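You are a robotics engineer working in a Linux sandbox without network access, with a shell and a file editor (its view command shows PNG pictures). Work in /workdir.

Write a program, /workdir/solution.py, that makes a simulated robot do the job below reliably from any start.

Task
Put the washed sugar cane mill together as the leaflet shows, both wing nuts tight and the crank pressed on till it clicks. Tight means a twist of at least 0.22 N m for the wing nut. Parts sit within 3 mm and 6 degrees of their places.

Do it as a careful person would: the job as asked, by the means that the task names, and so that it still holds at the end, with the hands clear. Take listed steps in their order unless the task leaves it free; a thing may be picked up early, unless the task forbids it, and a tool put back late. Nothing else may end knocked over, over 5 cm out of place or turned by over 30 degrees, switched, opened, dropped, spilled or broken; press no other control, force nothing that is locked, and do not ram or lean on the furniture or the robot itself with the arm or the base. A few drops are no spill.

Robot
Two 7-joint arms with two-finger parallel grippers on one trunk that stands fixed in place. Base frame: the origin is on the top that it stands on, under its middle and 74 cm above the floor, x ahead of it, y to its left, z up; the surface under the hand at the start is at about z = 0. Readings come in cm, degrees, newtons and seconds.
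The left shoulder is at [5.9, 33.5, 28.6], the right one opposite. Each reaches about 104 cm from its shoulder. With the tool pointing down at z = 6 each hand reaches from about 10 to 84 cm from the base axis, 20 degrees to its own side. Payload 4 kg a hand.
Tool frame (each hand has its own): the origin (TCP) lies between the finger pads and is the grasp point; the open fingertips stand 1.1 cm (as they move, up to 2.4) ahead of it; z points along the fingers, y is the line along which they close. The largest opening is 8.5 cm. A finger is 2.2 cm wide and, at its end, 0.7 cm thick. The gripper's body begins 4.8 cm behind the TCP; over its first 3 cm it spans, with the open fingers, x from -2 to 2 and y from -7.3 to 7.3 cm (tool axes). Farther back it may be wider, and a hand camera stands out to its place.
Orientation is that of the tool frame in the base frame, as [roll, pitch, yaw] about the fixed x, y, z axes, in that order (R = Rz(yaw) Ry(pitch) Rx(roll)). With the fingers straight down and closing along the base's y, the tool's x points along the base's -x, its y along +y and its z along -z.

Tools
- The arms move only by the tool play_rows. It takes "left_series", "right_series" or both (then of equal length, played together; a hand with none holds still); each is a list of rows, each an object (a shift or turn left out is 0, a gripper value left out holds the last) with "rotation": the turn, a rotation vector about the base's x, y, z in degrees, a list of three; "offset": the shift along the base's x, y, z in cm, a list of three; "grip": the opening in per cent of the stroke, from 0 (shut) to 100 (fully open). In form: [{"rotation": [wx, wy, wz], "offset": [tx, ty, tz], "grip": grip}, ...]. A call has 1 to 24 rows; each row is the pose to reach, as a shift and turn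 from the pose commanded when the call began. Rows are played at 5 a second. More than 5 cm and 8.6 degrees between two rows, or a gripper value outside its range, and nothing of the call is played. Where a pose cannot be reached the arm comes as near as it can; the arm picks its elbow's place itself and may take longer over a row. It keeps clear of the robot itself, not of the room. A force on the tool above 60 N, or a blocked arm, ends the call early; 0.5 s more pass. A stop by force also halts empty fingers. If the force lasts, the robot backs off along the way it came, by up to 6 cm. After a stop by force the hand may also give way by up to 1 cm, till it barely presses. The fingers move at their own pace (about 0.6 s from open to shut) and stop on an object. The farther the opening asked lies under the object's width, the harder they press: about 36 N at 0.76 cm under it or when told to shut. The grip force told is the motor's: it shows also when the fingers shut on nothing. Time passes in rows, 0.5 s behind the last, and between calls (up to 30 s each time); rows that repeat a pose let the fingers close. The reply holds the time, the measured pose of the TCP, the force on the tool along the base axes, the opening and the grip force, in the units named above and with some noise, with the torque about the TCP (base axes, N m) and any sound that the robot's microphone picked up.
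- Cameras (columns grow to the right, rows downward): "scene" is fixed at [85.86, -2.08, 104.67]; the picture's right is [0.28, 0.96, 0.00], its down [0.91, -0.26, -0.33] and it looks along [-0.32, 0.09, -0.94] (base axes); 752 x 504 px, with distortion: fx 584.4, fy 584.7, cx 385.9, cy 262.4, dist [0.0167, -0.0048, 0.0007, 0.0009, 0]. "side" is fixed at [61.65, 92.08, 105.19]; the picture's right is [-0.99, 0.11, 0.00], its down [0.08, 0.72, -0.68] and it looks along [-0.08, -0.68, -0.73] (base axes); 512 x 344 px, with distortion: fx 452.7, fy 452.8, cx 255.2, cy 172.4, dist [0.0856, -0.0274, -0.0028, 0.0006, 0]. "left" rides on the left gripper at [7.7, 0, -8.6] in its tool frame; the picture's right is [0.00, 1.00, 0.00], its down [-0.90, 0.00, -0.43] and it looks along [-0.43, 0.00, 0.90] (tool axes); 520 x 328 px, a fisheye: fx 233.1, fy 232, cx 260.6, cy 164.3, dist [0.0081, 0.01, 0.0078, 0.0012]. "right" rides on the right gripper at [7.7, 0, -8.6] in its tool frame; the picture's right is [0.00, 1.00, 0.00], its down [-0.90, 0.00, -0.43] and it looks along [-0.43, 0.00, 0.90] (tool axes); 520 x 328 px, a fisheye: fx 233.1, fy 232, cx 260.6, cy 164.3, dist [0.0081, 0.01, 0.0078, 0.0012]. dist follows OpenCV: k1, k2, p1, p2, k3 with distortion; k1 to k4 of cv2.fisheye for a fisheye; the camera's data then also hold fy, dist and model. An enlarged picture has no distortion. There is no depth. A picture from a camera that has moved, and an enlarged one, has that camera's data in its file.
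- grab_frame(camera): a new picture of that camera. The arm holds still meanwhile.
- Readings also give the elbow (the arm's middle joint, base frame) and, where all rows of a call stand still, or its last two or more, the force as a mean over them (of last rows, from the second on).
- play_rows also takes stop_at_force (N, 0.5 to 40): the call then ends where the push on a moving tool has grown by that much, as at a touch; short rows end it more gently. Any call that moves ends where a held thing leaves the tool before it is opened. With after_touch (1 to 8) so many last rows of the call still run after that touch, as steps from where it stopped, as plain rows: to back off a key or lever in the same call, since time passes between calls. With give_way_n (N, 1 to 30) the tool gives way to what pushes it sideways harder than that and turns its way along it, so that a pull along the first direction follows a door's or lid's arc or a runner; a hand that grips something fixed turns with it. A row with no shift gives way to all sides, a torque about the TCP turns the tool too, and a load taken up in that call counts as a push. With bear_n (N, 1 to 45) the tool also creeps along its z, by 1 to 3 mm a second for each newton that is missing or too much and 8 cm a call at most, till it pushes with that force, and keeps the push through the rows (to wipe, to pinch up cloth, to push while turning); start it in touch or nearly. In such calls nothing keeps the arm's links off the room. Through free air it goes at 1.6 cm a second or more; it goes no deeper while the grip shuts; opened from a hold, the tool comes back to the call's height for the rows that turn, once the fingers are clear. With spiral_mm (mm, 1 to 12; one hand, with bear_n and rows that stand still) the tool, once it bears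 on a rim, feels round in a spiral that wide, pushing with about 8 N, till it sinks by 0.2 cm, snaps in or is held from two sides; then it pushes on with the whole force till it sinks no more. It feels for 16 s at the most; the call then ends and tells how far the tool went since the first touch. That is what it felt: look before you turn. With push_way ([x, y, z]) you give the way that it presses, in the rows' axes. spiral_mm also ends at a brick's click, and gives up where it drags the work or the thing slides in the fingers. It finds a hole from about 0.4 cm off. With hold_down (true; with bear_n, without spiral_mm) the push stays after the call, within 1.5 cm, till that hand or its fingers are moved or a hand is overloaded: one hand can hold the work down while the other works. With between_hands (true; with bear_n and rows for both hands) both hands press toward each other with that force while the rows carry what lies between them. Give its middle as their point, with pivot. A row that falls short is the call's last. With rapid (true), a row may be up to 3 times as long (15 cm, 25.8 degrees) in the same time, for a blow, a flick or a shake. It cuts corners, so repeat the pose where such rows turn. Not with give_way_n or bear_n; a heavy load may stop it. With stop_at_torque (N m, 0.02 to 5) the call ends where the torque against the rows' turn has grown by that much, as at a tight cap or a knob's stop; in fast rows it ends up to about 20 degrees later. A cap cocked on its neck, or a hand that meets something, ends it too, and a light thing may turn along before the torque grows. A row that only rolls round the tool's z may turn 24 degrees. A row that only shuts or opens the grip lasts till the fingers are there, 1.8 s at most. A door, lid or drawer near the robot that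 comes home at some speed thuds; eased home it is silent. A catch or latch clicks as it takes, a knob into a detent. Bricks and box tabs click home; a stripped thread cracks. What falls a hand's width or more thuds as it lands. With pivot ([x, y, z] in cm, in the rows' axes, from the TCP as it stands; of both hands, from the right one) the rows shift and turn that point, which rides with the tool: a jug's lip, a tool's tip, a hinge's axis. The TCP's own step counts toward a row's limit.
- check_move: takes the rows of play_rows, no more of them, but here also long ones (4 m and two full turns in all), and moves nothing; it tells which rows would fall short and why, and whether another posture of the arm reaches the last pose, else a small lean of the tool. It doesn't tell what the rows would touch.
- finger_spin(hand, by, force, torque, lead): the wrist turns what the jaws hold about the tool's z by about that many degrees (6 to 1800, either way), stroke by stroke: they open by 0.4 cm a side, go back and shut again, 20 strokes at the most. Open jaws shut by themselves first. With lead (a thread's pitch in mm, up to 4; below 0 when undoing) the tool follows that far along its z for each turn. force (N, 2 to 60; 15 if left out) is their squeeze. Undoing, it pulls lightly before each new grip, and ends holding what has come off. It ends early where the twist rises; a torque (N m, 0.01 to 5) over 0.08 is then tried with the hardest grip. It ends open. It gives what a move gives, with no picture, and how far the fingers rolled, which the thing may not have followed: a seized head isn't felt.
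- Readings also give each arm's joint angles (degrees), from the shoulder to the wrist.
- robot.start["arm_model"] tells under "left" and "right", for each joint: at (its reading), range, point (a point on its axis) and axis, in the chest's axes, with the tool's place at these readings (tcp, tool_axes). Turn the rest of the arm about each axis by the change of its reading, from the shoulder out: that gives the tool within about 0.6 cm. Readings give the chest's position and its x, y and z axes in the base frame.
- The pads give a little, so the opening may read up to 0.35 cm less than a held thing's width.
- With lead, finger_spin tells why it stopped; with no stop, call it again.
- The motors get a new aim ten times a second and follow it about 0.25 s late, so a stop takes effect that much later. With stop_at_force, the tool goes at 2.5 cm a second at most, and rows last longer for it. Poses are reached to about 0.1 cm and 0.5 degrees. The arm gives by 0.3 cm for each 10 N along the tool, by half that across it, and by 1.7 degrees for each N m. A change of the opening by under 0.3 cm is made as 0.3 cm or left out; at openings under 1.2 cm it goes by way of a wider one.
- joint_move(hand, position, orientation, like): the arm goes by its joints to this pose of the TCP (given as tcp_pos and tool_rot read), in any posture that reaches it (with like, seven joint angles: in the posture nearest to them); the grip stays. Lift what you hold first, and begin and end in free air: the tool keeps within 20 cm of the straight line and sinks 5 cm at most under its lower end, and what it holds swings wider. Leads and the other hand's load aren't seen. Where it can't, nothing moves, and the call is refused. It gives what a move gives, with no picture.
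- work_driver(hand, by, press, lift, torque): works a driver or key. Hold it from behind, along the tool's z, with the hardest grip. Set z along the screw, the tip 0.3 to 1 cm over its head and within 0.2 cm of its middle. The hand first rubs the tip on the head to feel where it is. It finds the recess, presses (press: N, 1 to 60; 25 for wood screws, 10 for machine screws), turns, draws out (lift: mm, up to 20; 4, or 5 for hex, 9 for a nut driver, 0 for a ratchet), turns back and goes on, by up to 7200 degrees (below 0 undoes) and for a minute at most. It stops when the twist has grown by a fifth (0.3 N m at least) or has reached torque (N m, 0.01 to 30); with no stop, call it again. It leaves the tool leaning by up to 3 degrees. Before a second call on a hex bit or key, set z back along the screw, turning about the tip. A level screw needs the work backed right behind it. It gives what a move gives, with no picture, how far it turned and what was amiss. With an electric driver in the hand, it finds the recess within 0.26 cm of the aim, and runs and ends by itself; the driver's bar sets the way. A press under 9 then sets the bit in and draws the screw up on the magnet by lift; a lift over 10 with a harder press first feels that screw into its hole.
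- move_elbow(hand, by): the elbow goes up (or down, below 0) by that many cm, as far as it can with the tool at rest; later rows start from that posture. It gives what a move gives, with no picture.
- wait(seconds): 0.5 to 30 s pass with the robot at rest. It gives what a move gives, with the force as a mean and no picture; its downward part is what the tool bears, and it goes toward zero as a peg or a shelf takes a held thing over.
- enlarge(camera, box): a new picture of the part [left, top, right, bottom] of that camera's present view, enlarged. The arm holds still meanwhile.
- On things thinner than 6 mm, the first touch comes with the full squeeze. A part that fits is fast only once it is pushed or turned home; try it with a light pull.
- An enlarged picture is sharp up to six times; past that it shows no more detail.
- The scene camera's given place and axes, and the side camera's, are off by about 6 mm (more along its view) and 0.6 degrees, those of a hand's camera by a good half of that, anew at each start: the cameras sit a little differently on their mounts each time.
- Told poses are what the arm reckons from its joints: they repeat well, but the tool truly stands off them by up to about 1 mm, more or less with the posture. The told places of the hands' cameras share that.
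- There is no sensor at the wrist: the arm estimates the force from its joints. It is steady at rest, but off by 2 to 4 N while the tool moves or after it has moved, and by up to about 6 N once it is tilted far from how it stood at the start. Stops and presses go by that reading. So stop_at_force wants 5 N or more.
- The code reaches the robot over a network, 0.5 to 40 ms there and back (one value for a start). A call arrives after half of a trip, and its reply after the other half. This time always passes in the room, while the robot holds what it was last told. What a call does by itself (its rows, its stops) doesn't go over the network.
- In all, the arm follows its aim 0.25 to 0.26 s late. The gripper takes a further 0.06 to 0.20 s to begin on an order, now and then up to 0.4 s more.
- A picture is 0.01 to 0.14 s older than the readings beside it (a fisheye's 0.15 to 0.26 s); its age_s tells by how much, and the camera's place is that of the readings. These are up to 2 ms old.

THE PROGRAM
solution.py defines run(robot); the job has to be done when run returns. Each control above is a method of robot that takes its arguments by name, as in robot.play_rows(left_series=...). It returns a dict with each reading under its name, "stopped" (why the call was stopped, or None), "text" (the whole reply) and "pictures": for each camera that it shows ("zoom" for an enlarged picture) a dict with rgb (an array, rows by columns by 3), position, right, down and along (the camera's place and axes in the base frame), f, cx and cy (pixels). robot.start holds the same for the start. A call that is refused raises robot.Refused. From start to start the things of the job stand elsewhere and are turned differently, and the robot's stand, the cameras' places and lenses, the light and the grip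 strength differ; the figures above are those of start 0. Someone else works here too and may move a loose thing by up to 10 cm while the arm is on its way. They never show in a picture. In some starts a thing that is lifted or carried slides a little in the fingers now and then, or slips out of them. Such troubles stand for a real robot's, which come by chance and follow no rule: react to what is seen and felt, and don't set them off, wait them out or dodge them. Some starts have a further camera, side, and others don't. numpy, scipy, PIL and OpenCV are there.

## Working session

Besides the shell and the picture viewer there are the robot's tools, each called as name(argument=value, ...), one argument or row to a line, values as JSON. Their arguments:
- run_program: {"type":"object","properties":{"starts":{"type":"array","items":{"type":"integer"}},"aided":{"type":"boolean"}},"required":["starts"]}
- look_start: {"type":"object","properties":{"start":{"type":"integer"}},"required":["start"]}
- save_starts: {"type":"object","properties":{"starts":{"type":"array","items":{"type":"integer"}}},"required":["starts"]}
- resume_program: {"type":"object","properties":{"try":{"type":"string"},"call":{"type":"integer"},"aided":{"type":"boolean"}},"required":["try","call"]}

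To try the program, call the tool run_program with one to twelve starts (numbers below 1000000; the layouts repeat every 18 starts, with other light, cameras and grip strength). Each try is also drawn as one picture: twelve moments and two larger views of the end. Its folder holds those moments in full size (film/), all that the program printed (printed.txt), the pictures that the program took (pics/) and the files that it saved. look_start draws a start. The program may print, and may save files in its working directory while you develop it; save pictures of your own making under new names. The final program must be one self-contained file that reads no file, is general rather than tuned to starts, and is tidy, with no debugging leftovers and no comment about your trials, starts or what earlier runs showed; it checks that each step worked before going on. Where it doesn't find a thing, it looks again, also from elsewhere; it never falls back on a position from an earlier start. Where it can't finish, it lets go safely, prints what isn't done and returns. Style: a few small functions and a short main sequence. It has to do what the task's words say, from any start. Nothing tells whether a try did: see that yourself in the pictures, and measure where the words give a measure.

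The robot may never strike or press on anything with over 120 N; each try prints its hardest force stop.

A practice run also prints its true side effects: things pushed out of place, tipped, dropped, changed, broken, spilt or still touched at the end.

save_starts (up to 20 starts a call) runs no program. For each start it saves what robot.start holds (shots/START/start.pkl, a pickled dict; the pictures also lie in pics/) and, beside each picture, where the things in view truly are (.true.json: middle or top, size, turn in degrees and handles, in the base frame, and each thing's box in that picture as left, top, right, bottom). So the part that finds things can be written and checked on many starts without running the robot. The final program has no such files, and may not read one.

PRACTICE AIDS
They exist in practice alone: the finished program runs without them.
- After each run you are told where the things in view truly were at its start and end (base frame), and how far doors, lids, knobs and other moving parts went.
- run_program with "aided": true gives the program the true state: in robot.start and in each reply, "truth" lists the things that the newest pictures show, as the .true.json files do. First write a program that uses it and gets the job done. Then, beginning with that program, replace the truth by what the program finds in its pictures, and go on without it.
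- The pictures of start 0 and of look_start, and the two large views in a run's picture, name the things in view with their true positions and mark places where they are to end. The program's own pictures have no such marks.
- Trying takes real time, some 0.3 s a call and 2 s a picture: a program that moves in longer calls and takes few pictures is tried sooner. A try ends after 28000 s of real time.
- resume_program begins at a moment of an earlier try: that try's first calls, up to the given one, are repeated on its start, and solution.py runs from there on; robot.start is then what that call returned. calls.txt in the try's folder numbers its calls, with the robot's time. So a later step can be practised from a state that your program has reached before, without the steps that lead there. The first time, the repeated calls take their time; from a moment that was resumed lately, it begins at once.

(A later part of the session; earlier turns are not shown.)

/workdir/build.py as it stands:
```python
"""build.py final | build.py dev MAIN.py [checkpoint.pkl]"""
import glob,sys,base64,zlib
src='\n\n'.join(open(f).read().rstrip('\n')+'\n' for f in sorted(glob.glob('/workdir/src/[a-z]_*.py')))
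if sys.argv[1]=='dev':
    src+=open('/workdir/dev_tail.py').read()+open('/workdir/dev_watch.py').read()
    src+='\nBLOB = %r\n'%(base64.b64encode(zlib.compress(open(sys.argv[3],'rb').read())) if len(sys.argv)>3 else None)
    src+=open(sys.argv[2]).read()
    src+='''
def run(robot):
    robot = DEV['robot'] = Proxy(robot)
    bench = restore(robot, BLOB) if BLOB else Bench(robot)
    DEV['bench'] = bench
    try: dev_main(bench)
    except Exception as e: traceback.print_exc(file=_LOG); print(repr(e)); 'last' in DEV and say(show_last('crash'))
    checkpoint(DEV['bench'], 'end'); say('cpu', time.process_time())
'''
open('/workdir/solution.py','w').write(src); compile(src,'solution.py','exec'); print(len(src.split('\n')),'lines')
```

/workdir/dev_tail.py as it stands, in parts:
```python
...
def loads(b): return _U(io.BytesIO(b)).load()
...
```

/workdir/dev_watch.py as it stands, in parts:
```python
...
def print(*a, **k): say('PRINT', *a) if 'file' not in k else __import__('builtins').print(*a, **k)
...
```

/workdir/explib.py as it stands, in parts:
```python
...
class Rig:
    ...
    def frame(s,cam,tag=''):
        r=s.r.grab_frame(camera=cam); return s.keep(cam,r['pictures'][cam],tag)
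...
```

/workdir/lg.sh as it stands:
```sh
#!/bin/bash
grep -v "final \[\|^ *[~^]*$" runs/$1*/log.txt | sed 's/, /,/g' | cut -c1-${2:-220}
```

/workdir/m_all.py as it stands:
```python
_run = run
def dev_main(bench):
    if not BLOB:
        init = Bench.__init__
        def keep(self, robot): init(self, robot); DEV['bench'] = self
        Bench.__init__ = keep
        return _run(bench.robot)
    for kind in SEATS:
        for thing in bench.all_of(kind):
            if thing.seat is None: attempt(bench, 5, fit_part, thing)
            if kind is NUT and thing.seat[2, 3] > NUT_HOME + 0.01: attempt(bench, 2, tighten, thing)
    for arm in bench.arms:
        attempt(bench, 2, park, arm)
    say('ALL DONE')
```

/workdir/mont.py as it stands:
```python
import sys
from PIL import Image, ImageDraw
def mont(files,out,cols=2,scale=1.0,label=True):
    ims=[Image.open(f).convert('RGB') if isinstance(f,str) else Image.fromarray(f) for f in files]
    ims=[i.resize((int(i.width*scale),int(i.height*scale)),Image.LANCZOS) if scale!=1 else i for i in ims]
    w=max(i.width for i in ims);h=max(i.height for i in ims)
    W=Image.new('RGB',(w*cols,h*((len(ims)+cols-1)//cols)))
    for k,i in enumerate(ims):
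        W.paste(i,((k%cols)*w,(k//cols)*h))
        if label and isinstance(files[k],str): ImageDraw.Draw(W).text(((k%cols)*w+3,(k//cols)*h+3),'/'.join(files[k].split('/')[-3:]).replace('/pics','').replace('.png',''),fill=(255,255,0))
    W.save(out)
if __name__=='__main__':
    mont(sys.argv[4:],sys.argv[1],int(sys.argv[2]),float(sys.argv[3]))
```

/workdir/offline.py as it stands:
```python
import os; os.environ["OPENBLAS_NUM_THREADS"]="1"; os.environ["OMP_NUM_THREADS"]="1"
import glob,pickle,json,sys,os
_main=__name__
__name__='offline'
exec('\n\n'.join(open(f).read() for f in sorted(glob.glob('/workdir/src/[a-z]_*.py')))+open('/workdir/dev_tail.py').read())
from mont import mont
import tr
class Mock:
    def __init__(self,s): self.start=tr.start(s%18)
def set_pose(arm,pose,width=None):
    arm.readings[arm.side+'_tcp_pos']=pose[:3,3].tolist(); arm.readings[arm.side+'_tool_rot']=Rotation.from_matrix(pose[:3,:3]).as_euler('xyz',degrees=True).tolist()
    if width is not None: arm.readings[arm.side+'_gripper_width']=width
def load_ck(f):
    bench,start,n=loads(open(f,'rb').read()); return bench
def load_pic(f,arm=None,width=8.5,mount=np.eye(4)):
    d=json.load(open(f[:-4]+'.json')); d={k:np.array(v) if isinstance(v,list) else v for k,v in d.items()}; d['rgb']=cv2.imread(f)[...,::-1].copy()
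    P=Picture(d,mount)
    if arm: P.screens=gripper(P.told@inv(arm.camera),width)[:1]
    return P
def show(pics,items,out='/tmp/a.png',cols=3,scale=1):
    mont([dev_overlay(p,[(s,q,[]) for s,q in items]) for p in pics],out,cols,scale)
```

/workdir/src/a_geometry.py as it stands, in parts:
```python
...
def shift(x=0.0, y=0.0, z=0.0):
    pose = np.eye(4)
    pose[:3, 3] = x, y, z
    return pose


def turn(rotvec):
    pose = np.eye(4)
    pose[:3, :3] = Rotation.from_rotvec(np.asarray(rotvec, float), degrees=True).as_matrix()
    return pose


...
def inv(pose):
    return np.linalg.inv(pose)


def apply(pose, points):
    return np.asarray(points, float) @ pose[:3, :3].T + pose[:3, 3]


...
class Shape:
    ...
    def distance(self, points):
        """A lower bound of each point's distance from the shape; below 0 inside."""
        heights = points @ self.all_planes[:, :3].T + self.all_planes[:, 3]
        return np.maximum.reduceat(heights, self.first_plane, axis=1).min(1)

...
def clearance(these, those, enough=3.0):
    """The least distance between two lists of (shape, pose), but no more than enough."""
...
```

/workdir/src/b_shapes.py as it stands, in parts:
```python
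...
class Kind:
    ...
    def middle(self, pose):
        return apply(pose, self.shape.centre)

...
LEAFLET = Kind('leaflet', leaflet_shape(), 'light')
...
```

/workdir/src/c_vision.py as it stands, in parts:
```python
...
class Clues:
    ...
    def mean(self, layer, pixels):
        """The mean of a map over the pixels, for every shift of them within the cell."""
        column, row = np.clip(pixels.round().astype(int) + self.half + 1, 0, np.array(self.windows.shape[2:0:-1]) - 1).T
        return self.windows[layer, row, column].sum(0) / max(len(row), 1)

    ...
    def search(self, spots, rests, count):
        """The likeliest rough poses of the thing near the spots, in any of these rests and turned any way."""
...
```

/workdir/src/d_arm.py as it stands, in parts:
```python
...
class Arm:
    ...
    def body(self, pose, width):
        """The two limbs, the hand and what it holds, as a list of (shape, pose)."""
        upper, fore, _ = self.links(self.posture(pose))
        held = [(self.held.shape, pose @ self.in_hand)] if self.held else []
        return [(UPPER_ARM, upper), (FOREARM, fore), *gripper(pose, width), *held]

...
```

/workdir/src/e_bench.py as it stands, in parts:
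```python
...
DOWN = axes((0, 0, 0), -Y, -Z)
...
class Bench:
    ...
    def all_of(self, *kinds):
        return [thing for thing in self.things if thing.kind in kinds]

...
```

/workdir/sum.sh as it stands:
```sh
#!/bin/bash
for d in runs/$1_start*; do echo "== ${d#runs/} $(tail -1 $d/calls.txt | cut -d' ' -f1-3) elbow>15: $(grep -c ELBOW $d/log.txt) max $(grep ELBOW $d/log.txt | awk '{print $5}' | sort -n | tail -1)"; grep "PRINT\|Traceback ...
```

View /workdir/runs/048_start122/pics/000_scene.png

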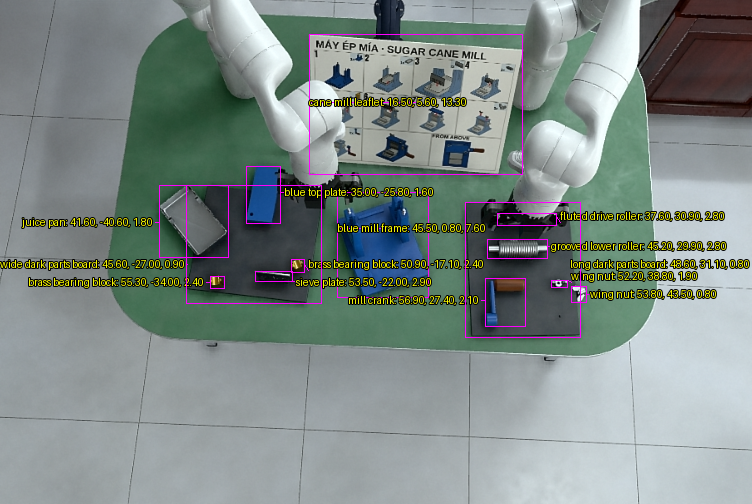

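```bash
cd /workdir && cp -r src old/src_047 && cat > /tmp/t1.py <<'E'
exec(open('/workdir/offline.py').read())
for s in range(18):
    b=loads(open(f'/workdir/benches/{s}.pkl','rb').read())
    b=b[0] if isinstance(b,tuple) else b
    L=b.all_of(LEAFLET)[0]
    out=[]
    for arm in b.arms:
        vp=[p for p in [shift(*b.frame.middle+[0,0,22])@turn(Z*y)@DOWN for y in (0,)]]
        out.append([round(clearance([piece],[(L.shape,L.pose)],9),1) for piece in arm.body(vp[0],8.5)])
        out.append(round(float(L.shape.distance(apply(inv(L.pose),[arm.shoulder]))[0]),1))
    print(s,L.middle.round(1),out)
E
python3 /tmp/t1.py; python3 build.py dev m_all.py
```

```text
0 [ 22.4 -19.5  13.1] [[np.float64(9.0), 9, np.float64(9.0), np.float64(9.0)], 29.3, [np.float64(7.0), np.float64(9.0), np.float64(9.0), np.float64(9.0)], 12.2]
1 [20.7  4.2 13.1] [[np.float64(4.3), np.float64(9.0), np.float64(9.0), np.float64(9.0)], 8.2, [np.float64(8.3), 9, np.float64(9.0), np.float64(9.0)], 17.1]
2 [ 23.4 -22.4  13.1] [[np.float64(9.0), 9, np.float64(9.0), np.float64(9.0)], 32.8, [np.float64(6.5), np.float64(9.0), np.float64(9.0), np.float64(9.0)], 11.3]
3 [ 30.4 -30.1  13.1] [[9, 9, np.float64(9.0), np.float64(9.0)], 42.8, [np.float64(6.6), np.float64(9.0), np.float64(9.0), np.float64(9.0)], 11.6]
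4 [19.2 -6.4 13.1] [[np.float64(7.7), np.float64(9.0), np.float64(9.0), 9], 18.6, [np.float64(2.6), 9, np.float64(9.0), 9], 6.0]
5 [19.3 -1.1 13.1] [[np.float64(7.0), 9, np.float64(9.0), np.float64(9.0)], 10.7, [np.float64(4.5), np.float64(9.0), np.float64(9.0), np.float64(9.0)], 12.9]
6 [ 21.  -21.8  13.1] [[np.float64(9.0), 9, np.float64(9.0), np.float64(9.0)], 31.4, [np.float64(5.4), np.float64(9.0), np.float64(9.0), np.float64(9.0)], 10.1]
7 [21.8 -6.9 13.1] [[np.float64(8.9), np.float64(9.0), np.float64(9.0), np.float64(9.0)], 19.7, [np.float64(4.7), np.float64(9.0), np.float64(9.0), np.float64(9.0)], 8.7]
8 [15.4 -1.2 13.1] [[np.float64(5.8), 9, np.float64(9.0), 9], 13.2, [np.float64(3.9), np.float64(9.0), np.float64(9.0), 9], 10.8]
9 [ 23.6 -25.   13.1] [[9, 9, np.float64(9.0), np.float64(9.0)], 32.7, [np.float64(5.1), np.float64(9.0), np.float64(9.0), np.float64(9.0)], 9.6]
10 [ 26.8 -26.8  13.1] [[9, 9, np.float64(9.0), np.float64(9.0)], 36.9, [np.float64(5.9), np.float64(9.0), np.float64(9.0), np.float64(9.0)], 10.7]
11 [ 26.2 -25.6  13.1] [[9, 9, np.float64(9.0), np.float64(9.0)], 36.5, [np.float64(6.3), np.float64(9.0), np.float64(9.0), np.float64(9.0)], 11.2]
12 [ 27.8 -27.3  13.1] [[9, 9, np.float64(9.0), 9], 39.5, [np.float64(6.3), np.float64(9.0), np.float64(9.0), 9], 11.6]
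13 [ 23.2 -24.7  13.1] [[9, 9, np.float64(9.0), np.float64(9.0)], 31.5, [np.float64(4.8), np.float64(9.0), np.float64(9.0), np.float64(9.0)], 9.2]
14 [16.8  5.5 13.1] [[np.float64(2.5), np.float64(9.0), np.float64(9.0), np.float64(9.0)], 6.0, [np.float64(8.5), 9, np.float64(9.0), np.float64(9.0)], 17.9]
15 [ 29.9 -28.7  13.1] [[9, 9, np.float64(9.0), np.float64(9.0)], 41.7, [np.float64(6.9), np.float64(9.0), np.float64(9.0), np.float64(9.0)], 12.2]
16 [20.1  2.3 13.1] [[np.float64(5.6), np.float64(9.0), np.float64(9.0), np.float64(9.0)], 10.3, [np.float64(6.1), np.float64(9.0), np.float64(9.0), np.float64(9.0)], 16.1]
17 [ 27.6 -27.4  13.1] [[9, 9, np.float64(9.0), 9], 33.4, [np.float64(4.6), np.float64(9.0), np.float64(9.0), 9], 8.9]
2090 lines
```

run_program(
  starts=[121,122],
  aided=true,
)

```text
start 121: the program ran to its end; ended at 4750 s after 2366 calls; force stops 0; side effects: none; picture: runs/049_start121/film.png
truly, at the start (base frame, cm): blue mill frame middle [46.5, -3.4, 7.6], turned 110.0 degrees; juice pan middle [79.0, -22.4, 1.9], turned -22.0 degrees; sieve plate middle [66.6, -11.4, 2.9], turned 136.0 degrees; grooved lower roller middle [26.0, 17.1, 2.8], turned -144.0 degrees; fluted drive roller middle [19.2, 13.7, 2.8], turned -143.0 degrees; brass bearing block middle [69.2, -17.8, 2.4], turned 162.0 degrees; brass bearing block middle [63.0, -15.4, 2.4], turned 42.0 degrees; blue top plate middle [54.3, -23.4, 1.6], turned 72.0 degrees; wing nut middle [23.9, 27.4, 1.6], turned -138.0 degrees; wing nut middle [21.3, 36.2, 0.8], turned 116.0 degrees; mill crank middle [37.2, 21.5, 2.1], turned -143.0 degrees; cane mill leaflet middle [23.4, -24.4, 13.3], turned 138.0 degrees; long dark parts board middle [28.2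, 20.0, 0.8], turned 127.0 degrees; wide dark parts board middle [65.4, -20.6, 0.9], turned 136.0 degrees
truly, at the end (base frame, cm): blue mill frame middle [46.5, -3.4, 7.6], turned 110.0 degrees; juice pan middle [46.7, -3.2, 2.5], turned 109.0 degrees; sieve plate middle [50.0, -2.1, 3.9], turned -70.0 degrees; grooved lower roller middle [42.9, -4.6, 6.4], turned -160.0 degrees; fluted drive roller middle [42.5, -3.2, 10.6], turned -138.0 degrees; brass bearing block middle [44.7, -9.6, 8.5], turned 110.0 degrees; brass bearing block middle [41.2, 0.3, 8.5], turned 110.0 degrees; blue top plate middle [42.9, -4.6, 12.6], turned 109.0 degrees; wing nut middle [44.0, 0.7, 14.9], turned 139.0 degrees; wing nut middle [21.3, 36.2, 0.8], turned 116.0 degrees; mill crank middle [37.2, 21.5, 2.1], turned -143.0 degrees

start 122: the program ran to its end; ended at 55 s after 42 calls; force stops 0; side effects: none; picture: runs/049_start122/film.png
truly, at the start (base frame, cm): blue mill frame middle [45.5, 0.8, 7.6], turned 112.0 degrees; juice pan middle [41.6, -40.6, 1.8], turned -47.0 degrees; sieve plate middle [53.5, -22.0, 2.9], turned 86.0 degrees; grooved lower roller middle [45.2, 29.9, 2.8], turned -180.0 degrees; fluted drive roller middle [37.6, 30.9, 2.8], turned -179.0 degrees; brass bearing block middle [55.3, -34.0, 2.4], turned -171.0 degrees; brass bearing block middle [50.9, -17.1, 2.4], turned -155.0 degrees; blue top plate middle [35.0, -25.8, 1.6], turned -4.0 degrees; wing nut middle [52.2, 38.8, 1.9], turned 93.0 degrees; wing nut middle [53.8, 43.5, 0.8], turned 27.0 degrees; mill crank middle [56.9, 27.4, 2.1], turned -177.0 degrees; long dark parts board middle [48.6, 31.1, 0.8], turned 93.0 degrees; wide dark parts board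 middle [45.6, -27.0, 0.9], turned 86.0 degrees; cane mill leaflet middle [16.5, 5.6, 13.3], turned 88.0 degrees
truly, at the end (base frame, cm): blue mill frame middle [45.5, 0.8, 7.6], turned 112.0 degrees; juice pan middle [41.6, -40.6, 1.8], turned -47.0 degrees; sieve plate middle [53.5, -22.0, 2.9], turned 86.0 degrees; grooved lower roller middle [45.2, 29.9, 2.8], turned -180.0 degrees; fluted drive roller middle [37.6, 30.9, 2.8], turned -179.0 degrees; brass bearing block middle [55.3, -34.0, 2.4], turned -171.0 degrees; brass bearing block middle [50.9, -17.1, 2.4], turned -155.0 degrees; blue top plate middle [35.0, -25.8, 1.6], turned -4.0 degrees; wing nut middle [52.2, 38.8, 1.9], turned 93.0 degrees; wing nut middle [53.8, 43.5, 0.8], turned 27.0 degrees; mill crank middle [56.9, 27.4, 2.1], turned -177.0 degrees; cane mill leaflet middle [16.5, 5.6, 13.3], turned 88.0 degrees; long dark parts board middle [48.6, 31.1, 0.8], turned 93.0 degrees; wide dark parts board middle [45.6, -27.0, 0.9], turned 86.0 degrees
```

```bash
cd /workdir && ./sum.sh 049 130 40; ./lg.sh 049_start121 230 | awk -F'[][ ]' '$2>=380 && $2<=640' | grep -v "sightings" | head -120
```

```text
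== 049_start121 2366 4750.3 s elbow>15: 8 max 16.6
[175] fit_part: no hand has a grip for the lower roller
[434] NOT SITTING wing nut
[439] NOT SITTING wing nut
[444] on mill wing nut False False err [0.49,-8.53,0.12] yaw -40.5/-60.0 tilt 0.0/90 (call 369)
[628] fit_part: the wing nut is not to be seen
[635] NOT SITTING wing nut
[640] on mill wing nut False False err [-23.7,-27.3,-0.38] yaw 0.0/-138.0 tilt 0.0/90 (call 364)
[822] fit_part: the wing nut is not to be seen
[829] NOT SITTING wing nut
[834] on mill wing nut False False err [-23.7,-27.3,-0.38] yaw 0.0/-138.0 tilt 0.0/90 (call 364)
[1017] fit_part: the wing nut is not to be seen
[1024] NOT SITTING wing nut
[1029] on mill wing nut False False err [-23.7,-27.3,-0.38] yaw 0.0/-138.0 tilt 0.0/90 (call 364)
[1213] fit_part: the wing nut is not to be seen
[1220] NOT SITTING wing nut
[1225] on mill wing nut False False err [-23.7,-27.3,-0.38] yaw 0.0/-138.0 tilt 0.0/90 (call 364)
[1406] fit_part: the wing nut is not to be seen
[1413] NOT SITTING wing nut
[1418] on mill wing nut False False err [-23.7,-27.3,-0.38] yaw 0.0/-138.0 tilt 0.0/90 (call 364)
[1602] fit_part: the wing nut is not to be seen
[1609] NOT SITTING wing nut
[1614] on mill wing nut False False err [-23.7,-27.3,-0.38] yaw 0.0/-138.0 tilt 0.0/90 (call 364)
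[1794] fit_part: the wing nut is not to be seen
[1801] NOT SITTING wing nut
[1806] on mill wing nut False False err [-23.7,-27.3,-0.38] yaw 0.0/-138.0 tilt 0.0/90 (call 364)
[1989] fit_part: the wing nut is not to be seen
[1996] NOT SITTING wing nut
[2001] on mill wing nut False False err [-23.7,-27.3,-0.38] yaw 0.0/-138.0 tilt 0.0/90 (call 364)
[2168] fit_part: the wing nut is not to be seen
[2175] NOT SITTING wing nut
[2180] on mill wing nut False False err [-23.7,-27.3,-0.38] yaw 0.0/-138.0 tilt 0.0/90 (call 364)
[2364] fit_part: the wing nut is not to be seen
[2364] Stopped,as fit_part has failed 10 times. Not done: fit_part (wing nut),tighten (wing nut),fit_part (wing nut),tighten (wing
== 049_start122 42 54.8 s elbow>15: 0 max 
Traceback (most recent call last):
[42] StopIteration()
[380 476s] plan wing nut left grip 99 final True pick [-33.0,41.0,109.0,-0.0,30.0,117.0] put [-8.0,74.0,62.0,-33.0,96.0,154.0] [43.98,10.46,0.32]
[383 480s]     move_elbow left hand out of reach,approached as far as the arm can: row 1
[385 481s]     move_elbow left hand out of reach,approached as far as the arm can: row 1
[388 484s]    <genexpr> ['wing nut'] moved [-0.01,0.0,0.03,-15.9,-0.6,-0.3] share 0.64 fig 89 err [-0.04,0.05,0.04] yaw -59.7/-60.0 tilt 89.2/90 (call 388)
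[388 485s]    <genexpr> ['wing nut'] moved [-0.01,0.0,0.03,-21.6,-0.6,-0.4] share 0.64 fig 90 err [-0.04,0.05,0.04] yaw -59.8/-60.0 tilt 89.1/90 (call 388)
[388 485s]    grasp ['wing nut'] moved [-0.07,0.0,-0.1,-0.5,0.8,0.0] share 0.8 fig 91 err [0.03,0.09,-0.06] yaw -59.4/-60.0 tilt 90.0/90 (call 388)
[391 487s]    shut to 3.52 [-1.1,1.1,6.0]
[392 489s] let go at [13.82,-2.45,0.32,-11.2,42.7,166.0] z 0.35 force [2.7,-0.9,5.5]
[394 491s] stood up [14.51,-6.29,2.61,-11.2,42.8,166.0] F [3.6,-0.9,5.3] T [0.73,-0.55,-0.35] w 4.75 roll 151.0 elbow 10.3 596.0
[396 492s]     move_elbow left hand out of reach,approached as far as the arm can: row 1
[401 498s] plan wing nut left grip 0 final True pick [-31.0,40.0,107.0,1.0,33.0,-128.0] put [-41.0,31.0,89.0,0.0,60.0,-1.0] [42.96,0.98,14.43]
[404 502s]     move_elbow left hand out of reach,approached as far as the arm can: row 1
[406 503s]     move_elbow left hand out of reach,approached as far as the arm can: row 1
[408 506s]     move_elbow left hand out of reach,approached as far as the arm can: row 1
[411 508s]    <genexpr> ['wing nut'] moved [0.02,-0.01,0.04,0.9,0.2,-0.1] share 0.64 fig 93 err [0.06,0.07,0.03] yaw -83.5/-83.0 tilt 1.4/0 (call 411)
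[411 508s]    <genexpr> ['wing nut'] moved [0.02,-0.01,0.04,0.9,0.2,-0.1] share 0.64 fig 94 err [0.06,0.07,0.03] yaw -83.5/-83.0 tilt 1.4/0 (call 411)
[411 508s]    grasp ['wing nut'] moved [0.01,-0.02,-0.04,0.2,0.1,-0.2] share 0.7 fig 95 err [0.07,0.04,-0.02] yaw -83.7/-83.0 tilt 1.5/0 (call 411)
[414 511s]    shut to 0.4 [-1.1,-0.9,1.1]
[416 513s]    held wing nut moved [-0.0,0.0,-0.0] [-0.59,-0.01,-0.02] fig 96 toolerr [-0.52,0.03,-0.07] bias -0.08 err [0.03,0.07,0.06] yaw 96.2/-84.0 tilt 1.5/1 (call 416)
[417 514s] taken wing nut width 0.4 force 29.8 [-0.6,-0.7,-0.3] in hand [-0.59,-0.01,-0.02,-0.0,0.0,-0.0]
[423 525s]    see_frame ['frame'] moved [0.01,-0.02,-0.0,-0.0,0.0,-0.1] share 0.85 fig 97 
[423 525s]    held wing nut moved [0.0,-1.0,-0.0] [-0.01,-0.01,-0.05] fig 98 toolerr [-0.53,-0.06,-0.06] bias -0.08 err [-0.36,0.39,0.06] yaw -40.0/140.0 tilt 1.0/2 (call 423)
[426 528s]    see_frame ['frame'] moved [-0.0,-0.0,0.0,0.0,0.0,-0.0] share 0.84 fig 99 
[426 528s]    held wing nut moved [0.0,-0.0,-0.0] [-0.0,-0.01,-0.0] fig 100 toolerr [-0.53,-0.05,-0.06] bias -0.08 err [-0.37,0.38,0.05] yaw -40.5/139.0 tilt 0.3/0 (call 426)
[428 530s]     play_rows stopped in row 3 (left hand): FORCE
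[430 544s]     play_rows the left tool went since the first touch: [0.56,0.22,-1.4] stopped in row 3 (left hand): it sank and bears again,or is held from two sides; the commanded pose is now the measured one
[430 544s] let go at [5.2,1.21,13.88,0.1,0.2,-150.1] z 13.88 force [-0.8,-0.1,2.5]
[434 547s]    seen_in ['wing nut'] moved [-0.36,-0.2,-0.36,-1.2,-0.0,0.4] share 0.3 fig 101 err [-1.37,0.07,0.26] yaw -40.1/139.0 tilt 1.2/1 (call 434)
[434 547s] PRINT NOT SITTING wing nut
[439 550s]    seen_in ['wing nut'] moved [0.44,0.15,0.27,1.1,0.0,-0.4] share 0.28 fig 102 err [0.03,0.62,-0.52] yaw 109.1/139.0 tilt 1.1/1 (call 428)
[439 550s]    seen_in ['wing nut'] moved [0.34,-0.09,0.02,-0.1,-1.3,-0.4] share 0.25 fig 103 err [-0.07,0.38,-0.77] yaw 119.1/139.0 tilt 1.3/1 (call 428)
[439 551s]    seen_in ['wing nut'] moved [0.51,0.01,-0.19,0.9,-0.8,0.3] share 0.33 fig 104 err [-0.5,0.28,0.43] yaw 129.9/139.0 tilt 1.2/1 (call 439)
[439 551s]    seen_in ['wing nut'] moved [0.36,-0.08,0.11,0.7,-0.3,-0.6] share 0.35 fig 105 err [-0.05,0.39,-0.67] yaw 138.9/139.0 tilt 0.8/1 (call 428)
[439 551s]    seen_in ['wing nut'] moved [0.48,0.01,-0.11,-0.7,-1.1,-3.0] share 0.36 fig 106 err [-0.53,0.28,0.5] yaw 146.5/139.0 tilt 1.3/1 (call 439)
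[439 551s]    seen_in ['wing nut'] moved [0.47,0.15,0.09,0.8,0.7,-1.8] share 0.18 fig 107 err [0.06,0.62,-0.7] yaw 157.7/139.0 tilt 1.0/1 (call 428)
[439 552s]    seen_in ['wing nut'] moved [0.51,0.77,0.01,-1.3,0.4,0.0] share 0.19 fig 108 err [-0.51,1.04,0.62] yaw 169.6/139.0 tilt 1.3/1 (call 439)
[439 552s]    seen_in ['wing nut'] moved [0.39,0.37,0.41,1.3,-0.4,1.5] share 0.21 fig 109 err [-0.02,0.84,-0.37] yaw -179.0/139.0 tilt 1.3/1 (call 428)
[439 552s]    seen_in ['wing nut'] moved [0.4,0.36,-0.11,-1.7,-0.2,1.7] share 0.29 fig 110 err [-0.61,0.63,0.5] yaw -168.7/139.0 tilt 1.7/1 (call 439)
[439 552s]    seen_in ['wing nut'] moved [0.37,0.22,0.08,-1.7,-1.7,-0.8] share 0.28 fig 111 err [-0.04,0.69,-0.7] yaw -161.2/139.0 tilt 2.4/1 (call 428)
[439 553s]    seen_in ['wing nut'] moved [0.37,0.02,0.45,-1.2,0.2,-0.9] share 0.26 fig 112 err [-0.05,0.49,-0.33] yaw -151.4/139.0 tilt 1.2/1 (call 428)
[439 553s]    seen_in ['wing nut'] moved [0.35,-0.01,0.33,-1.7,-0.7,1.0] share 0.18 fig 113 err [-0.07,0.46,-0.45] yaw -139.5/139.0 tilt 1.8/1 (call 428)
[439 553s]    seen_in ['wing nut'] moved [0.29,-0.06,0.15,-1.4,-2.3,-0.8] share 0.19 fig 114 err [-0.12,0.41,-0.64] yaw -131.3/139.0 tilt 2.7/1 (call 428)
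[439 554s]    seen_in ['wing nut'] moved [0.34,-0.09,0.34,-0.3,-0.2,0.2] share 0.15 fig 115 err [-0.07,0.39,-0.44] yaw -120.2/139.0 tilt 0.4/1 (call 428)
[439 554s]    seen_in ['wing nut'] moved [0.33,0.15,0.05,-1.0,-2.2,0.4] share 0.19 fig 116 err [-0.08,0.62,-0.73] yaw -110.1/139.0 tilt 2.4/1 (call 428)
[439 554s]    seen_in ['wing nut'] moved [0.33,0.25,0.35,1.2,0.7,-0.7] share 0.2 fig 117 err [-0.09,0.72,-0.43] yaw -101.2/139.0 tilt 1.4/1 (call 428)
[439 554s]    seen_in ['wing nut'] moved [0.43,0.33,0.12,1.6,-0.5,0.5] share 0.22 fig 118 err [0.02,0.8,-0.66] yaw -90.0/139.0 tilt 1.7/1 (call 428)
[439 554s]    seen_in ['wing nut'] moved [0.49,0.23,0.55,-0.4,2.9,1.1] share 0.26 fig 119 err [0.08,0.7,-0.24] yaw -79.4/139.0 tilt 2.9/1 (call 428)
[439 554s] PRINT NOT SITTING wing nut
[444 565s] PRINT on mill wing nut False False err [0.49,-8.53,0.12] yaw -40.5/-60.0 tilt 0.0/90 (call 369)
[447 569s]     move_elbow left hand out of reach,approached as far as the arm can: row 1
[449 570s]     move_elbow left hand out of reach,approached as far as the arm can: row 1
[480 619s]     move_elbow right hand out of reach,approached as far as the arm can: row 1
[486 624s]     move_elbow right hand out of reach,approached as far as the arm can: row 1
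[493 641s]     move_elbow right hand out of reach,approached as far as the arm can: row 1
[506 773s]     move_elbow left hand out of reach,approached as far as the arm can: row 1
[513 789s]     move_elbow left hand out of reach,approached as far as the arm can: row 1
[539 807s]     move_elbow right hand out of reach,approached as far as the arm can: row 1
[541 808s]     move_elbow right hand out of reach,approached as far as the arm can: row 1
[564 828s]     move_elbow right hand out of reach,approached as far as the arm can: row 1
[605 862s]     move_elbow right hand out of reach,approached as far as the arm can: row 1
[628 874s] PRINT fit_part: the wing nut is not to be seen
[635 879s]    seen_in ['wing nut'] moved [0.48,0.12,0.05,1.2,0.6,-0.4] share 0.28 fig 120 err [-0.53,0.39,0.66] yaw 109.1/139.0 tilt 1.3/1 (call 635)
[635 879s]    seen_in ['wing nut'] moved [0.35,-0.07,0.26,0.7,-0.9,-0.5] share 0.23 fig 121 err [-0.07,0.4,-0.53] yaw 119.1/139.0 tilt 1.1/1 (call 428)
[635 879s]    seen_in ['wing nut'] moved [0.54,0.02,-0.21,0.9,-0.4,0.8] share 0.33 fig 122 err [-0.48,0.29,0.4] yaw 130.3/139.0 tilt 1.0/1 (call 635)
[635 880s]    seen_in ['wing nut'] moved [0.35,-0.08,0.42,0.1,-0.7,-0.1] share 0.37 fig 123 err [-0.07,0.39,-0.37] yaw 139.5/139.0 tilt 0.7/1 (call 428)
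[635 880s]    seen_in ['wing nut'] moved [0.52,-0.01,-0.2,-1.3,-1.6,-2.8] share 0.36 fig 124 err [-0.5,0.26,0.42] yaw 146.8/139.0 tilt 2.0/1 (call 635)
[635 880s]    seen_in ['wing nut'] moved [0.44,0.15,0.37,0.9,-0.3,-1.4] share 0.18 fig 125 err [0.03,0.62,-0.41] yaw 158.2/139.0 tilt 1.0/1 (call 428)
[635 880s]    seen_in ['wing nut'] moved [0.42,-0.01,-0.08,-1.1,-0.3,0.1] share 0.18 fig 126 err [-0.6,0.26,0.54] yaw 169.7/139.0 tilt 1.1/1 (call 635)
[635 880s]    seen_in ['wing nut'] moved [0.34,0.45,0.07,1.2,1.8,2.2] share 0.21 fig 127 err [-0.07,0.92,-0.71] yaw -178.2/139.0 tilt 2.2/1 (call 428)
[635 880s]    seen_in ['wing nut'] moved [0.39,0.39,0.38,-1.8,-0.3,1.6] share 0.28 fig 128 err [-0.03,0.86,-0.41] yaw -168.9/139.0 tilt 1.9/1 (call 428)
[635 880s]    seen_in ['wing nut'] moved [0.34,0.19,0.25,-4.7,-2.2,-1.6] share 0.32 fig 129 err [-0.08,0.66,-0.54] yaw -162.1/139.0 tilt 5.2/1 (call 428)
[635 881s]    seen_in ['wing nut'] moved [0.36,0.02,0.34,-1.2,-0.7,-1.3] share 0.24 fig 130 err [-0.05,0.49,-0.45] yaw -151.8/139.0 tilt 1.4/1 (call 428)
[635 881s]    seen_in ['wing nut'] moved [0.35,-0.0,0.45,-1.7,-0.5,0.8] share 0.18 fig 131 err [-0.07,0.47,-0.34] yaw -139.6/139.0 tilt 1.7/1 (call 428)
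[635 881s]    seen_in ['wing nut'] moved [0.33,-0.04,0.49,-0.8,-1.2,-0.5] share 0.17 fig 132 err [-0.08,0.43,-0.29] yaw -131.0/139.0 tilt 1.5/1 (call 428)
[635 881s]    seen_in ['wing nut'] moved [0.35,-0.09,0.36,-0.4,-0.1,0.1] share 0.16 fig 133 err [-0.06,0.38,-0.42] yaw -120.3/139.0 tilt 0.4/1 (call 428)
[635 881s]    seen_in ['wing nut'] moved [0.35,-0.03,-0.12,-0.5,-1.9,-0.5] share 0.16 fig 134 err [-0.67,0.25,0.49] yaw -111.0/139.0 tilt 1.9/1 (call 635)
[635 881s]    seen_in ['wing nut'] moved [0.35,0.0,-0.01,0.2,-2.3,-0.3] share 0.2 fig 135 err [-0.06,0.47,-0.79] yaw -100.7/139.0 tilt 2.3/1 (call 428)
[635 881s]    seen_in ['wing nut'] moved [0.44,0.34,0.11,2.0,-0.4,0.5] share 0.21 fig 136 err [0.02,0.81,-0.68] yaw -89.9/139.0 tilt 2.1/1 (call 428)
[635 881s]    seen_in ['wing nut'] moved [0.53,0.22,0.41,-0.2,2.6,0.9] share 0.26 fig 137 err [0.12,0.69,-0.37] yaw -79.6/139.0 tilt 2.6/1 (call 428)
[635 881s] PRINT NOT SITTING wing nut
[640 888s] PRINT on mill wing nut False False err [-23.7,-27.3,-0.38] yaw 0.0/-138.0 tilt 0.0/90 (call 364)
```

```bash
cd /workdir && cat figs.py pics.py | head -40; python3 - <<'E'
import cv2,glob,numpy as np
fs=[glob.glob(f'/workdir/runs/049_start121/d*_{k:03d}_*.jpg')[0] for k in (95,96,98)]
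ims=[cv2.imread(f) for f in fs]
print([i.shape for i in ims])
h=500
cv2.imwrite('/tmp/a.png',np.hstack([cv2.resize(i,None,fx=h/i.shape[0],fy=h/i.shape[0]) for i in ims]))
E
grep -h "first touch" runs/0[34]*/log.txt | wc -l; grep -B3 "first touch" runs/0[34]*/log.txt | grep "held " | awk '{print $1,$4,$5}' | sed 's/log.txt-.[0-9]*//' | sort | uniq -c | head -40
```

```text
import sys,glob
from mont import mont
import cv2,numpy as np
run=glob.glob(f'runs/{sys.argv[1]}*')[0]; ims=[]
for n in sys.argv[4:]:
    im=cv2.imread(glob.glob(f'{run}/d*_{int(n):03d}_*.jpg')[0])[...,::-1]
    for k in range(0,im.shape[1],520):
        p=np.ascontiguousarray(im[:520,k:k+520]); cv2.putText(p,n,(4,18),0,.6,(255,255,0),1); ims.append(p)
mont(ims,'/tmp/a.png',int(sys.argv[2]),float(sys.argv[3]))
"""pics.py RUN cols scale CALL... : the enlarged pictures taken at or just before these calls"""
import glob,sys,cv2
from mont import mont
run=glob.glob(f'runs/{sys.argv[1]}*')[0]
calls=[int(l.split()[0]) for l in open(run+'/calls.txt') if l.split()[-1]=='enlarge']
fs=sorted(glob.glob(run+'/pics/*_zoom.png'),key=lambda f:int(f.split('/')[-1].split('_')[0]))
def pic_file(c): return fs[max(k for k,x in enumerate(calls) if x<=int(c))]
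if __name__=='__main__':
    print(len(calls),len(fs),[pic_file(c).split('/')[-1] for c in sys.argv[4:]])
    mont([cv2.imread(pic_file(c))[...,::-1] for c in sys.argv[4:]],'/tmp/a.png',int(sys.argv[2]),float(sys.argv[3]))
[(520, 520, 3), (520, 520, 3), (520, 520, 3)]
51
      1 runs/030_start39/ lower roller
      1 runs/030_start39/ sieve moved
      2 runs/030_start40/ wing nut
      1 runs/030_start40/log.txt:[359 the left
      1 runs/030_start40/log.txt:[556 the right
      1 runs/030_start43/ bearing block
      1 runs/030_start43/ drive roller
      1 runs/030_start43/log.txt:[196 the right
      1 runs/030_start43/log.txt:[263 the left
      1 runs/030_start44/ wing nut
      1 runs/030_start44/log.txt:[366 the left
      1 runs/030_start45/ crank moved
      1 runs/030_start45/ wing nut
      1 runs/030_start45/log.txt:[356 the right
      1 runs/030_start45/log.txt:[726 the right
      1 runs/031_start54/ sieve moved
      1 runs/032_start61/ crank moved
      1 runs/032_start61/log.txt:[635 the left
      1 runs/032_start62/ bearing block
      1 runs/032_start62/ crank moved
      1 runs/032_start62/log.txt:[659 the left
      1 runs/032_start65/ crank moved
      1 runs/032_start65/log.txt:[666 the left
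      1 runs/034_start54/ wing nut
      1 runs/034_start54/log.txt:[1021 the left
      1 runs/034_start55/log.txt:[313 the right
      1 runs/034_start57/ top plate
      1 runs/034_start58/ crank moved
      1 runs/034_start58/log.txt:[611 the left
      1 runs/034_start59/ crank moved
      1 runs/034_start59/log.txt:[1506 the left
      1 runs/034_start63/ wing nut
      1 runs/034_start63/log.txt:[765 the left
      1 runs/037_start66/ crank moved
      1 runs/037_start66/log.txt:[804 the left
      1 runs/037_start67/ drive roller
      1 runs/037_start67/ sieve moved
      1 runs/037_start67/log.txt:[322 the left
      1 runs/037_start68/ bearing block
      1 runs/037_start71/log.txt:[586 the left
```

View /tmp/a.png

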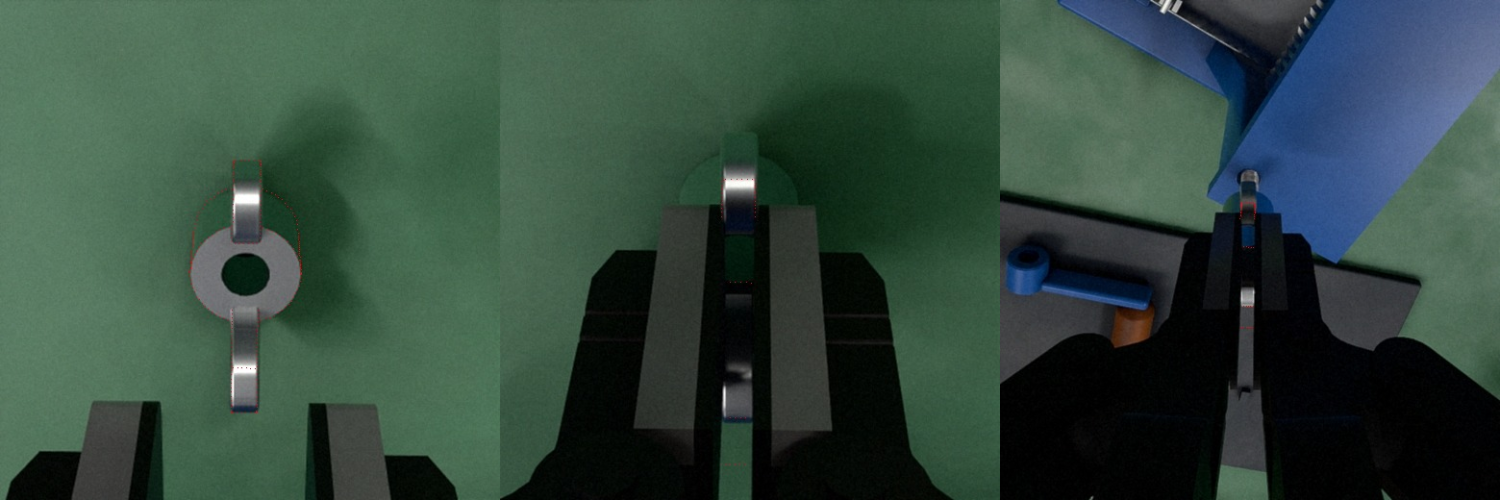

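```bash
cd /workdir && cat > /tmp/g.py <<'E'
import glob,re,ast,collections,numpy as np
R=collections.defaultdict(list)
for f in sorted(glob.glob('runs/0[34]*/log.txt')):
    L=open(f).read().split('\n')
    for k,l in enumerate(L):
        m=re.search(r'held (.*) moved (\[.*?\]) (\[.*?\]) fig (\d+) toolerr (\[.*?\]) bias (\S+)',l)
        if m and k+1<len(L) and any('taken' in x for x in L[k+1:k+3]) and 'shut to' in L[k-1]:
            mv,te=np.array(ast.literal_eval(m[3])),np.array(ast.literal_eval(m[5]))
            if te.any(): R[m[1]].append((f[5:-8],int(m[4]),mv,te,float(m[6])))
for k,v in R.items():
    mv=np.array([x[2] for x in v]); te=np.array([x[3] for x in v]); b=np.array([x[4] for x in v])
    print(k,len(v),'bias',b.mean().round(2),b.std().round(2))
    print('  with   ',np.percentile(np.abs(te),[50,90,100],axis=0).round(2).tolist())
    print('  without',np.percentile(np.abs(te-mv),[50,90,100],axis=0).round(2).tolist())
    for x in v:
        if np.abs(x[2]).max()>0.25 or np.abs(x[3]).max()>0.25: print('     ',x[0],x[1],'moved',x[2],'err',x[3],x[4])
E
python3 /tmp/g.py
```

```text
juice pan 41 bias 0.07 0.09
  with    [[0.07, 0.04, 0.06], [0.13, 0.1, 0.11], [0.18, 0.25, 0.72]]
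  without [[0.05, 0.09, 0.06], [0.14, 0.12, 0.11], [0.19, 0.15, 0.71]]
      031_start50 10 moved [0.05 0.28 0.01] err [-0.14  0.25  0.72] 0.45
sieve 62 bias -0.02 0.06
  with    [[0.04, 0.03, 0.06], [0.09, 0.07, 0.1], [0.42, 0.13, 0.47]]
  without [[0.05, 0.03, 0.06], [0.11, 0.06, 0.1], [0.39, 0.13, 0.47]]
      040_start77 34 moved [ 0.03  0.01 -0.  ] err [0.42 0.   0.47] -0.02
lower roller 37 bias 0.01 0.07
  with    [[0.05, 0.03, 0.04], [0.13, 0.07, 0.09], [0.53, 0.1, 1.04]]
  without [[0.09, 0.03, 0.03], [0.15, 0.05, 0.1], [0.51, 0.09, 1.04]]
      040_start78 34 moved [ 0.02 -0.02  0.  ] err [0.53 0.02 1.04] -0.19
bearing block 79 bias 0.03 0.11
  with    [[0.05, 0.04, 0.05], [0.12, 0.09, 0.09], [0.2, 0.14, 0.15]]
  without [[0.04, 0.03, 0.05], [0.13, 0.08, 0.09], [0.21, 0.16, 0.15]]
drive roller 38 bias 0.13 0.15
  with    [[0.08, 0.04, 0.04], [0.16, 0.09, 0.08], [0.36, 0.14, 0.13]]
  without [[0.1, 0.04, 0.03], [0.19, 0.09, 0.06], [0.3, 0.13, 0.09]]
      032_start57 63 moved [ 0.29  0.03 -0.01] err [ 0.16 -0.09  0.01] 0.16
      032_start62 67 moved [ 0.28 -0.   -0.  ] err [ 0.24  0.01 -0.04] 0.2
      034_start57 70 moved [ 0.27 -0.01  0.  ] err [ 0.1  -0.14  0.07] 0.12
      034_start63 64 moved [ 0.24  0.04 -0.02] err [ 0.26  0.03 -0.08] 0.24
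      037_start74 64 moved [ 0.33  0.02 -0.07] err [ 0.03 -0.03 -0.13] 0.06
      040_start78 64 moved [ 0.33  0.02 -0.  ] err [ 0.17  0.02 -0.03] 0.14
      041_start83 55 moved [-0.23 -0.    0.05] err [-0.36 -0.09  0.07] -0.29
top plate 65 bias 0.01 0.1
  with    [[0.04, 0.03, 0.05], [0.11, 0.1, 0.32], [0.3, 0.27, 1.54]]
  without [[0.04, 0.04, 0.05], [0.1, 0.11, 0.33], [0.15, 0.26, 1.55]]
      040_start75 97 moved [-0.07 -0.08  0.  ] err [0.05 0.   0.4 ] -0.35
      040_start75 106 moved [ 0.05 -0.08  0.01] err [0.16 0.08 0.26] -0.13
      040_start75 115 moved [-0.25 -0.08 -0.02] err [-0.3   0.    0.36] -0.28
      042_start75 10 moved [0.33 0.01 0.05] err [0.3  0.27 0.83] 0.47
      046_start75 65 moved [-0.09  0.   -0.01] err [-0.11 -0.12  1.54] -0.07
      046_start75 74 moved [0.14 0.03 0.01] err [ 0.05 -0.01  1.44] 0.14
      046_start75 83 moved [0.08 0.03 0.  ] err [ 0.07 -0.02  1.4 ] 0.14
      046_start75 92 moved [ 0.05  0.04 -0.  ] err [0.13 0.02 1.38] 0.18
wing nut 71 bias 0.04 0.18
  with    [[0.06, 0.03, 0.05], [0.13, 0.07, 0.12], [0.52, 0.1, 0.15]]
  without [[0.07, 0.03, 0.05], [0.14, 0.08, 0.12], [0.2, 0.11, 0.15]]
      049_start121 96 moved [-0.59 -0.01 -0.02] err [-0.52  0.03 -0.07] -0.08
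crank 32 bias 0.01 0.1
  with    [[0.05, 0.04, 0.07], [0.12, 0.11, 0.14], [0.28, 0.16, 0.41]]
  without [[0.06, 0.04, 0.07], [0.09, 0.09, 0.14], [0.15, 0.14, 0.41]]
      034_start55 151 moved [ 0.32  0.12 -0.  ] err [ 0.28  0.16 -0.2 ] 0.42
      034_start63 142 moved [-0.06 -0.    0.  ] err [-0.05 -0.05 -0.34] -0.01
      034_start63 155 moved [-0.02 -0.02  0.  ] err [-0.05 -0.04 -0.41] 0.11
```

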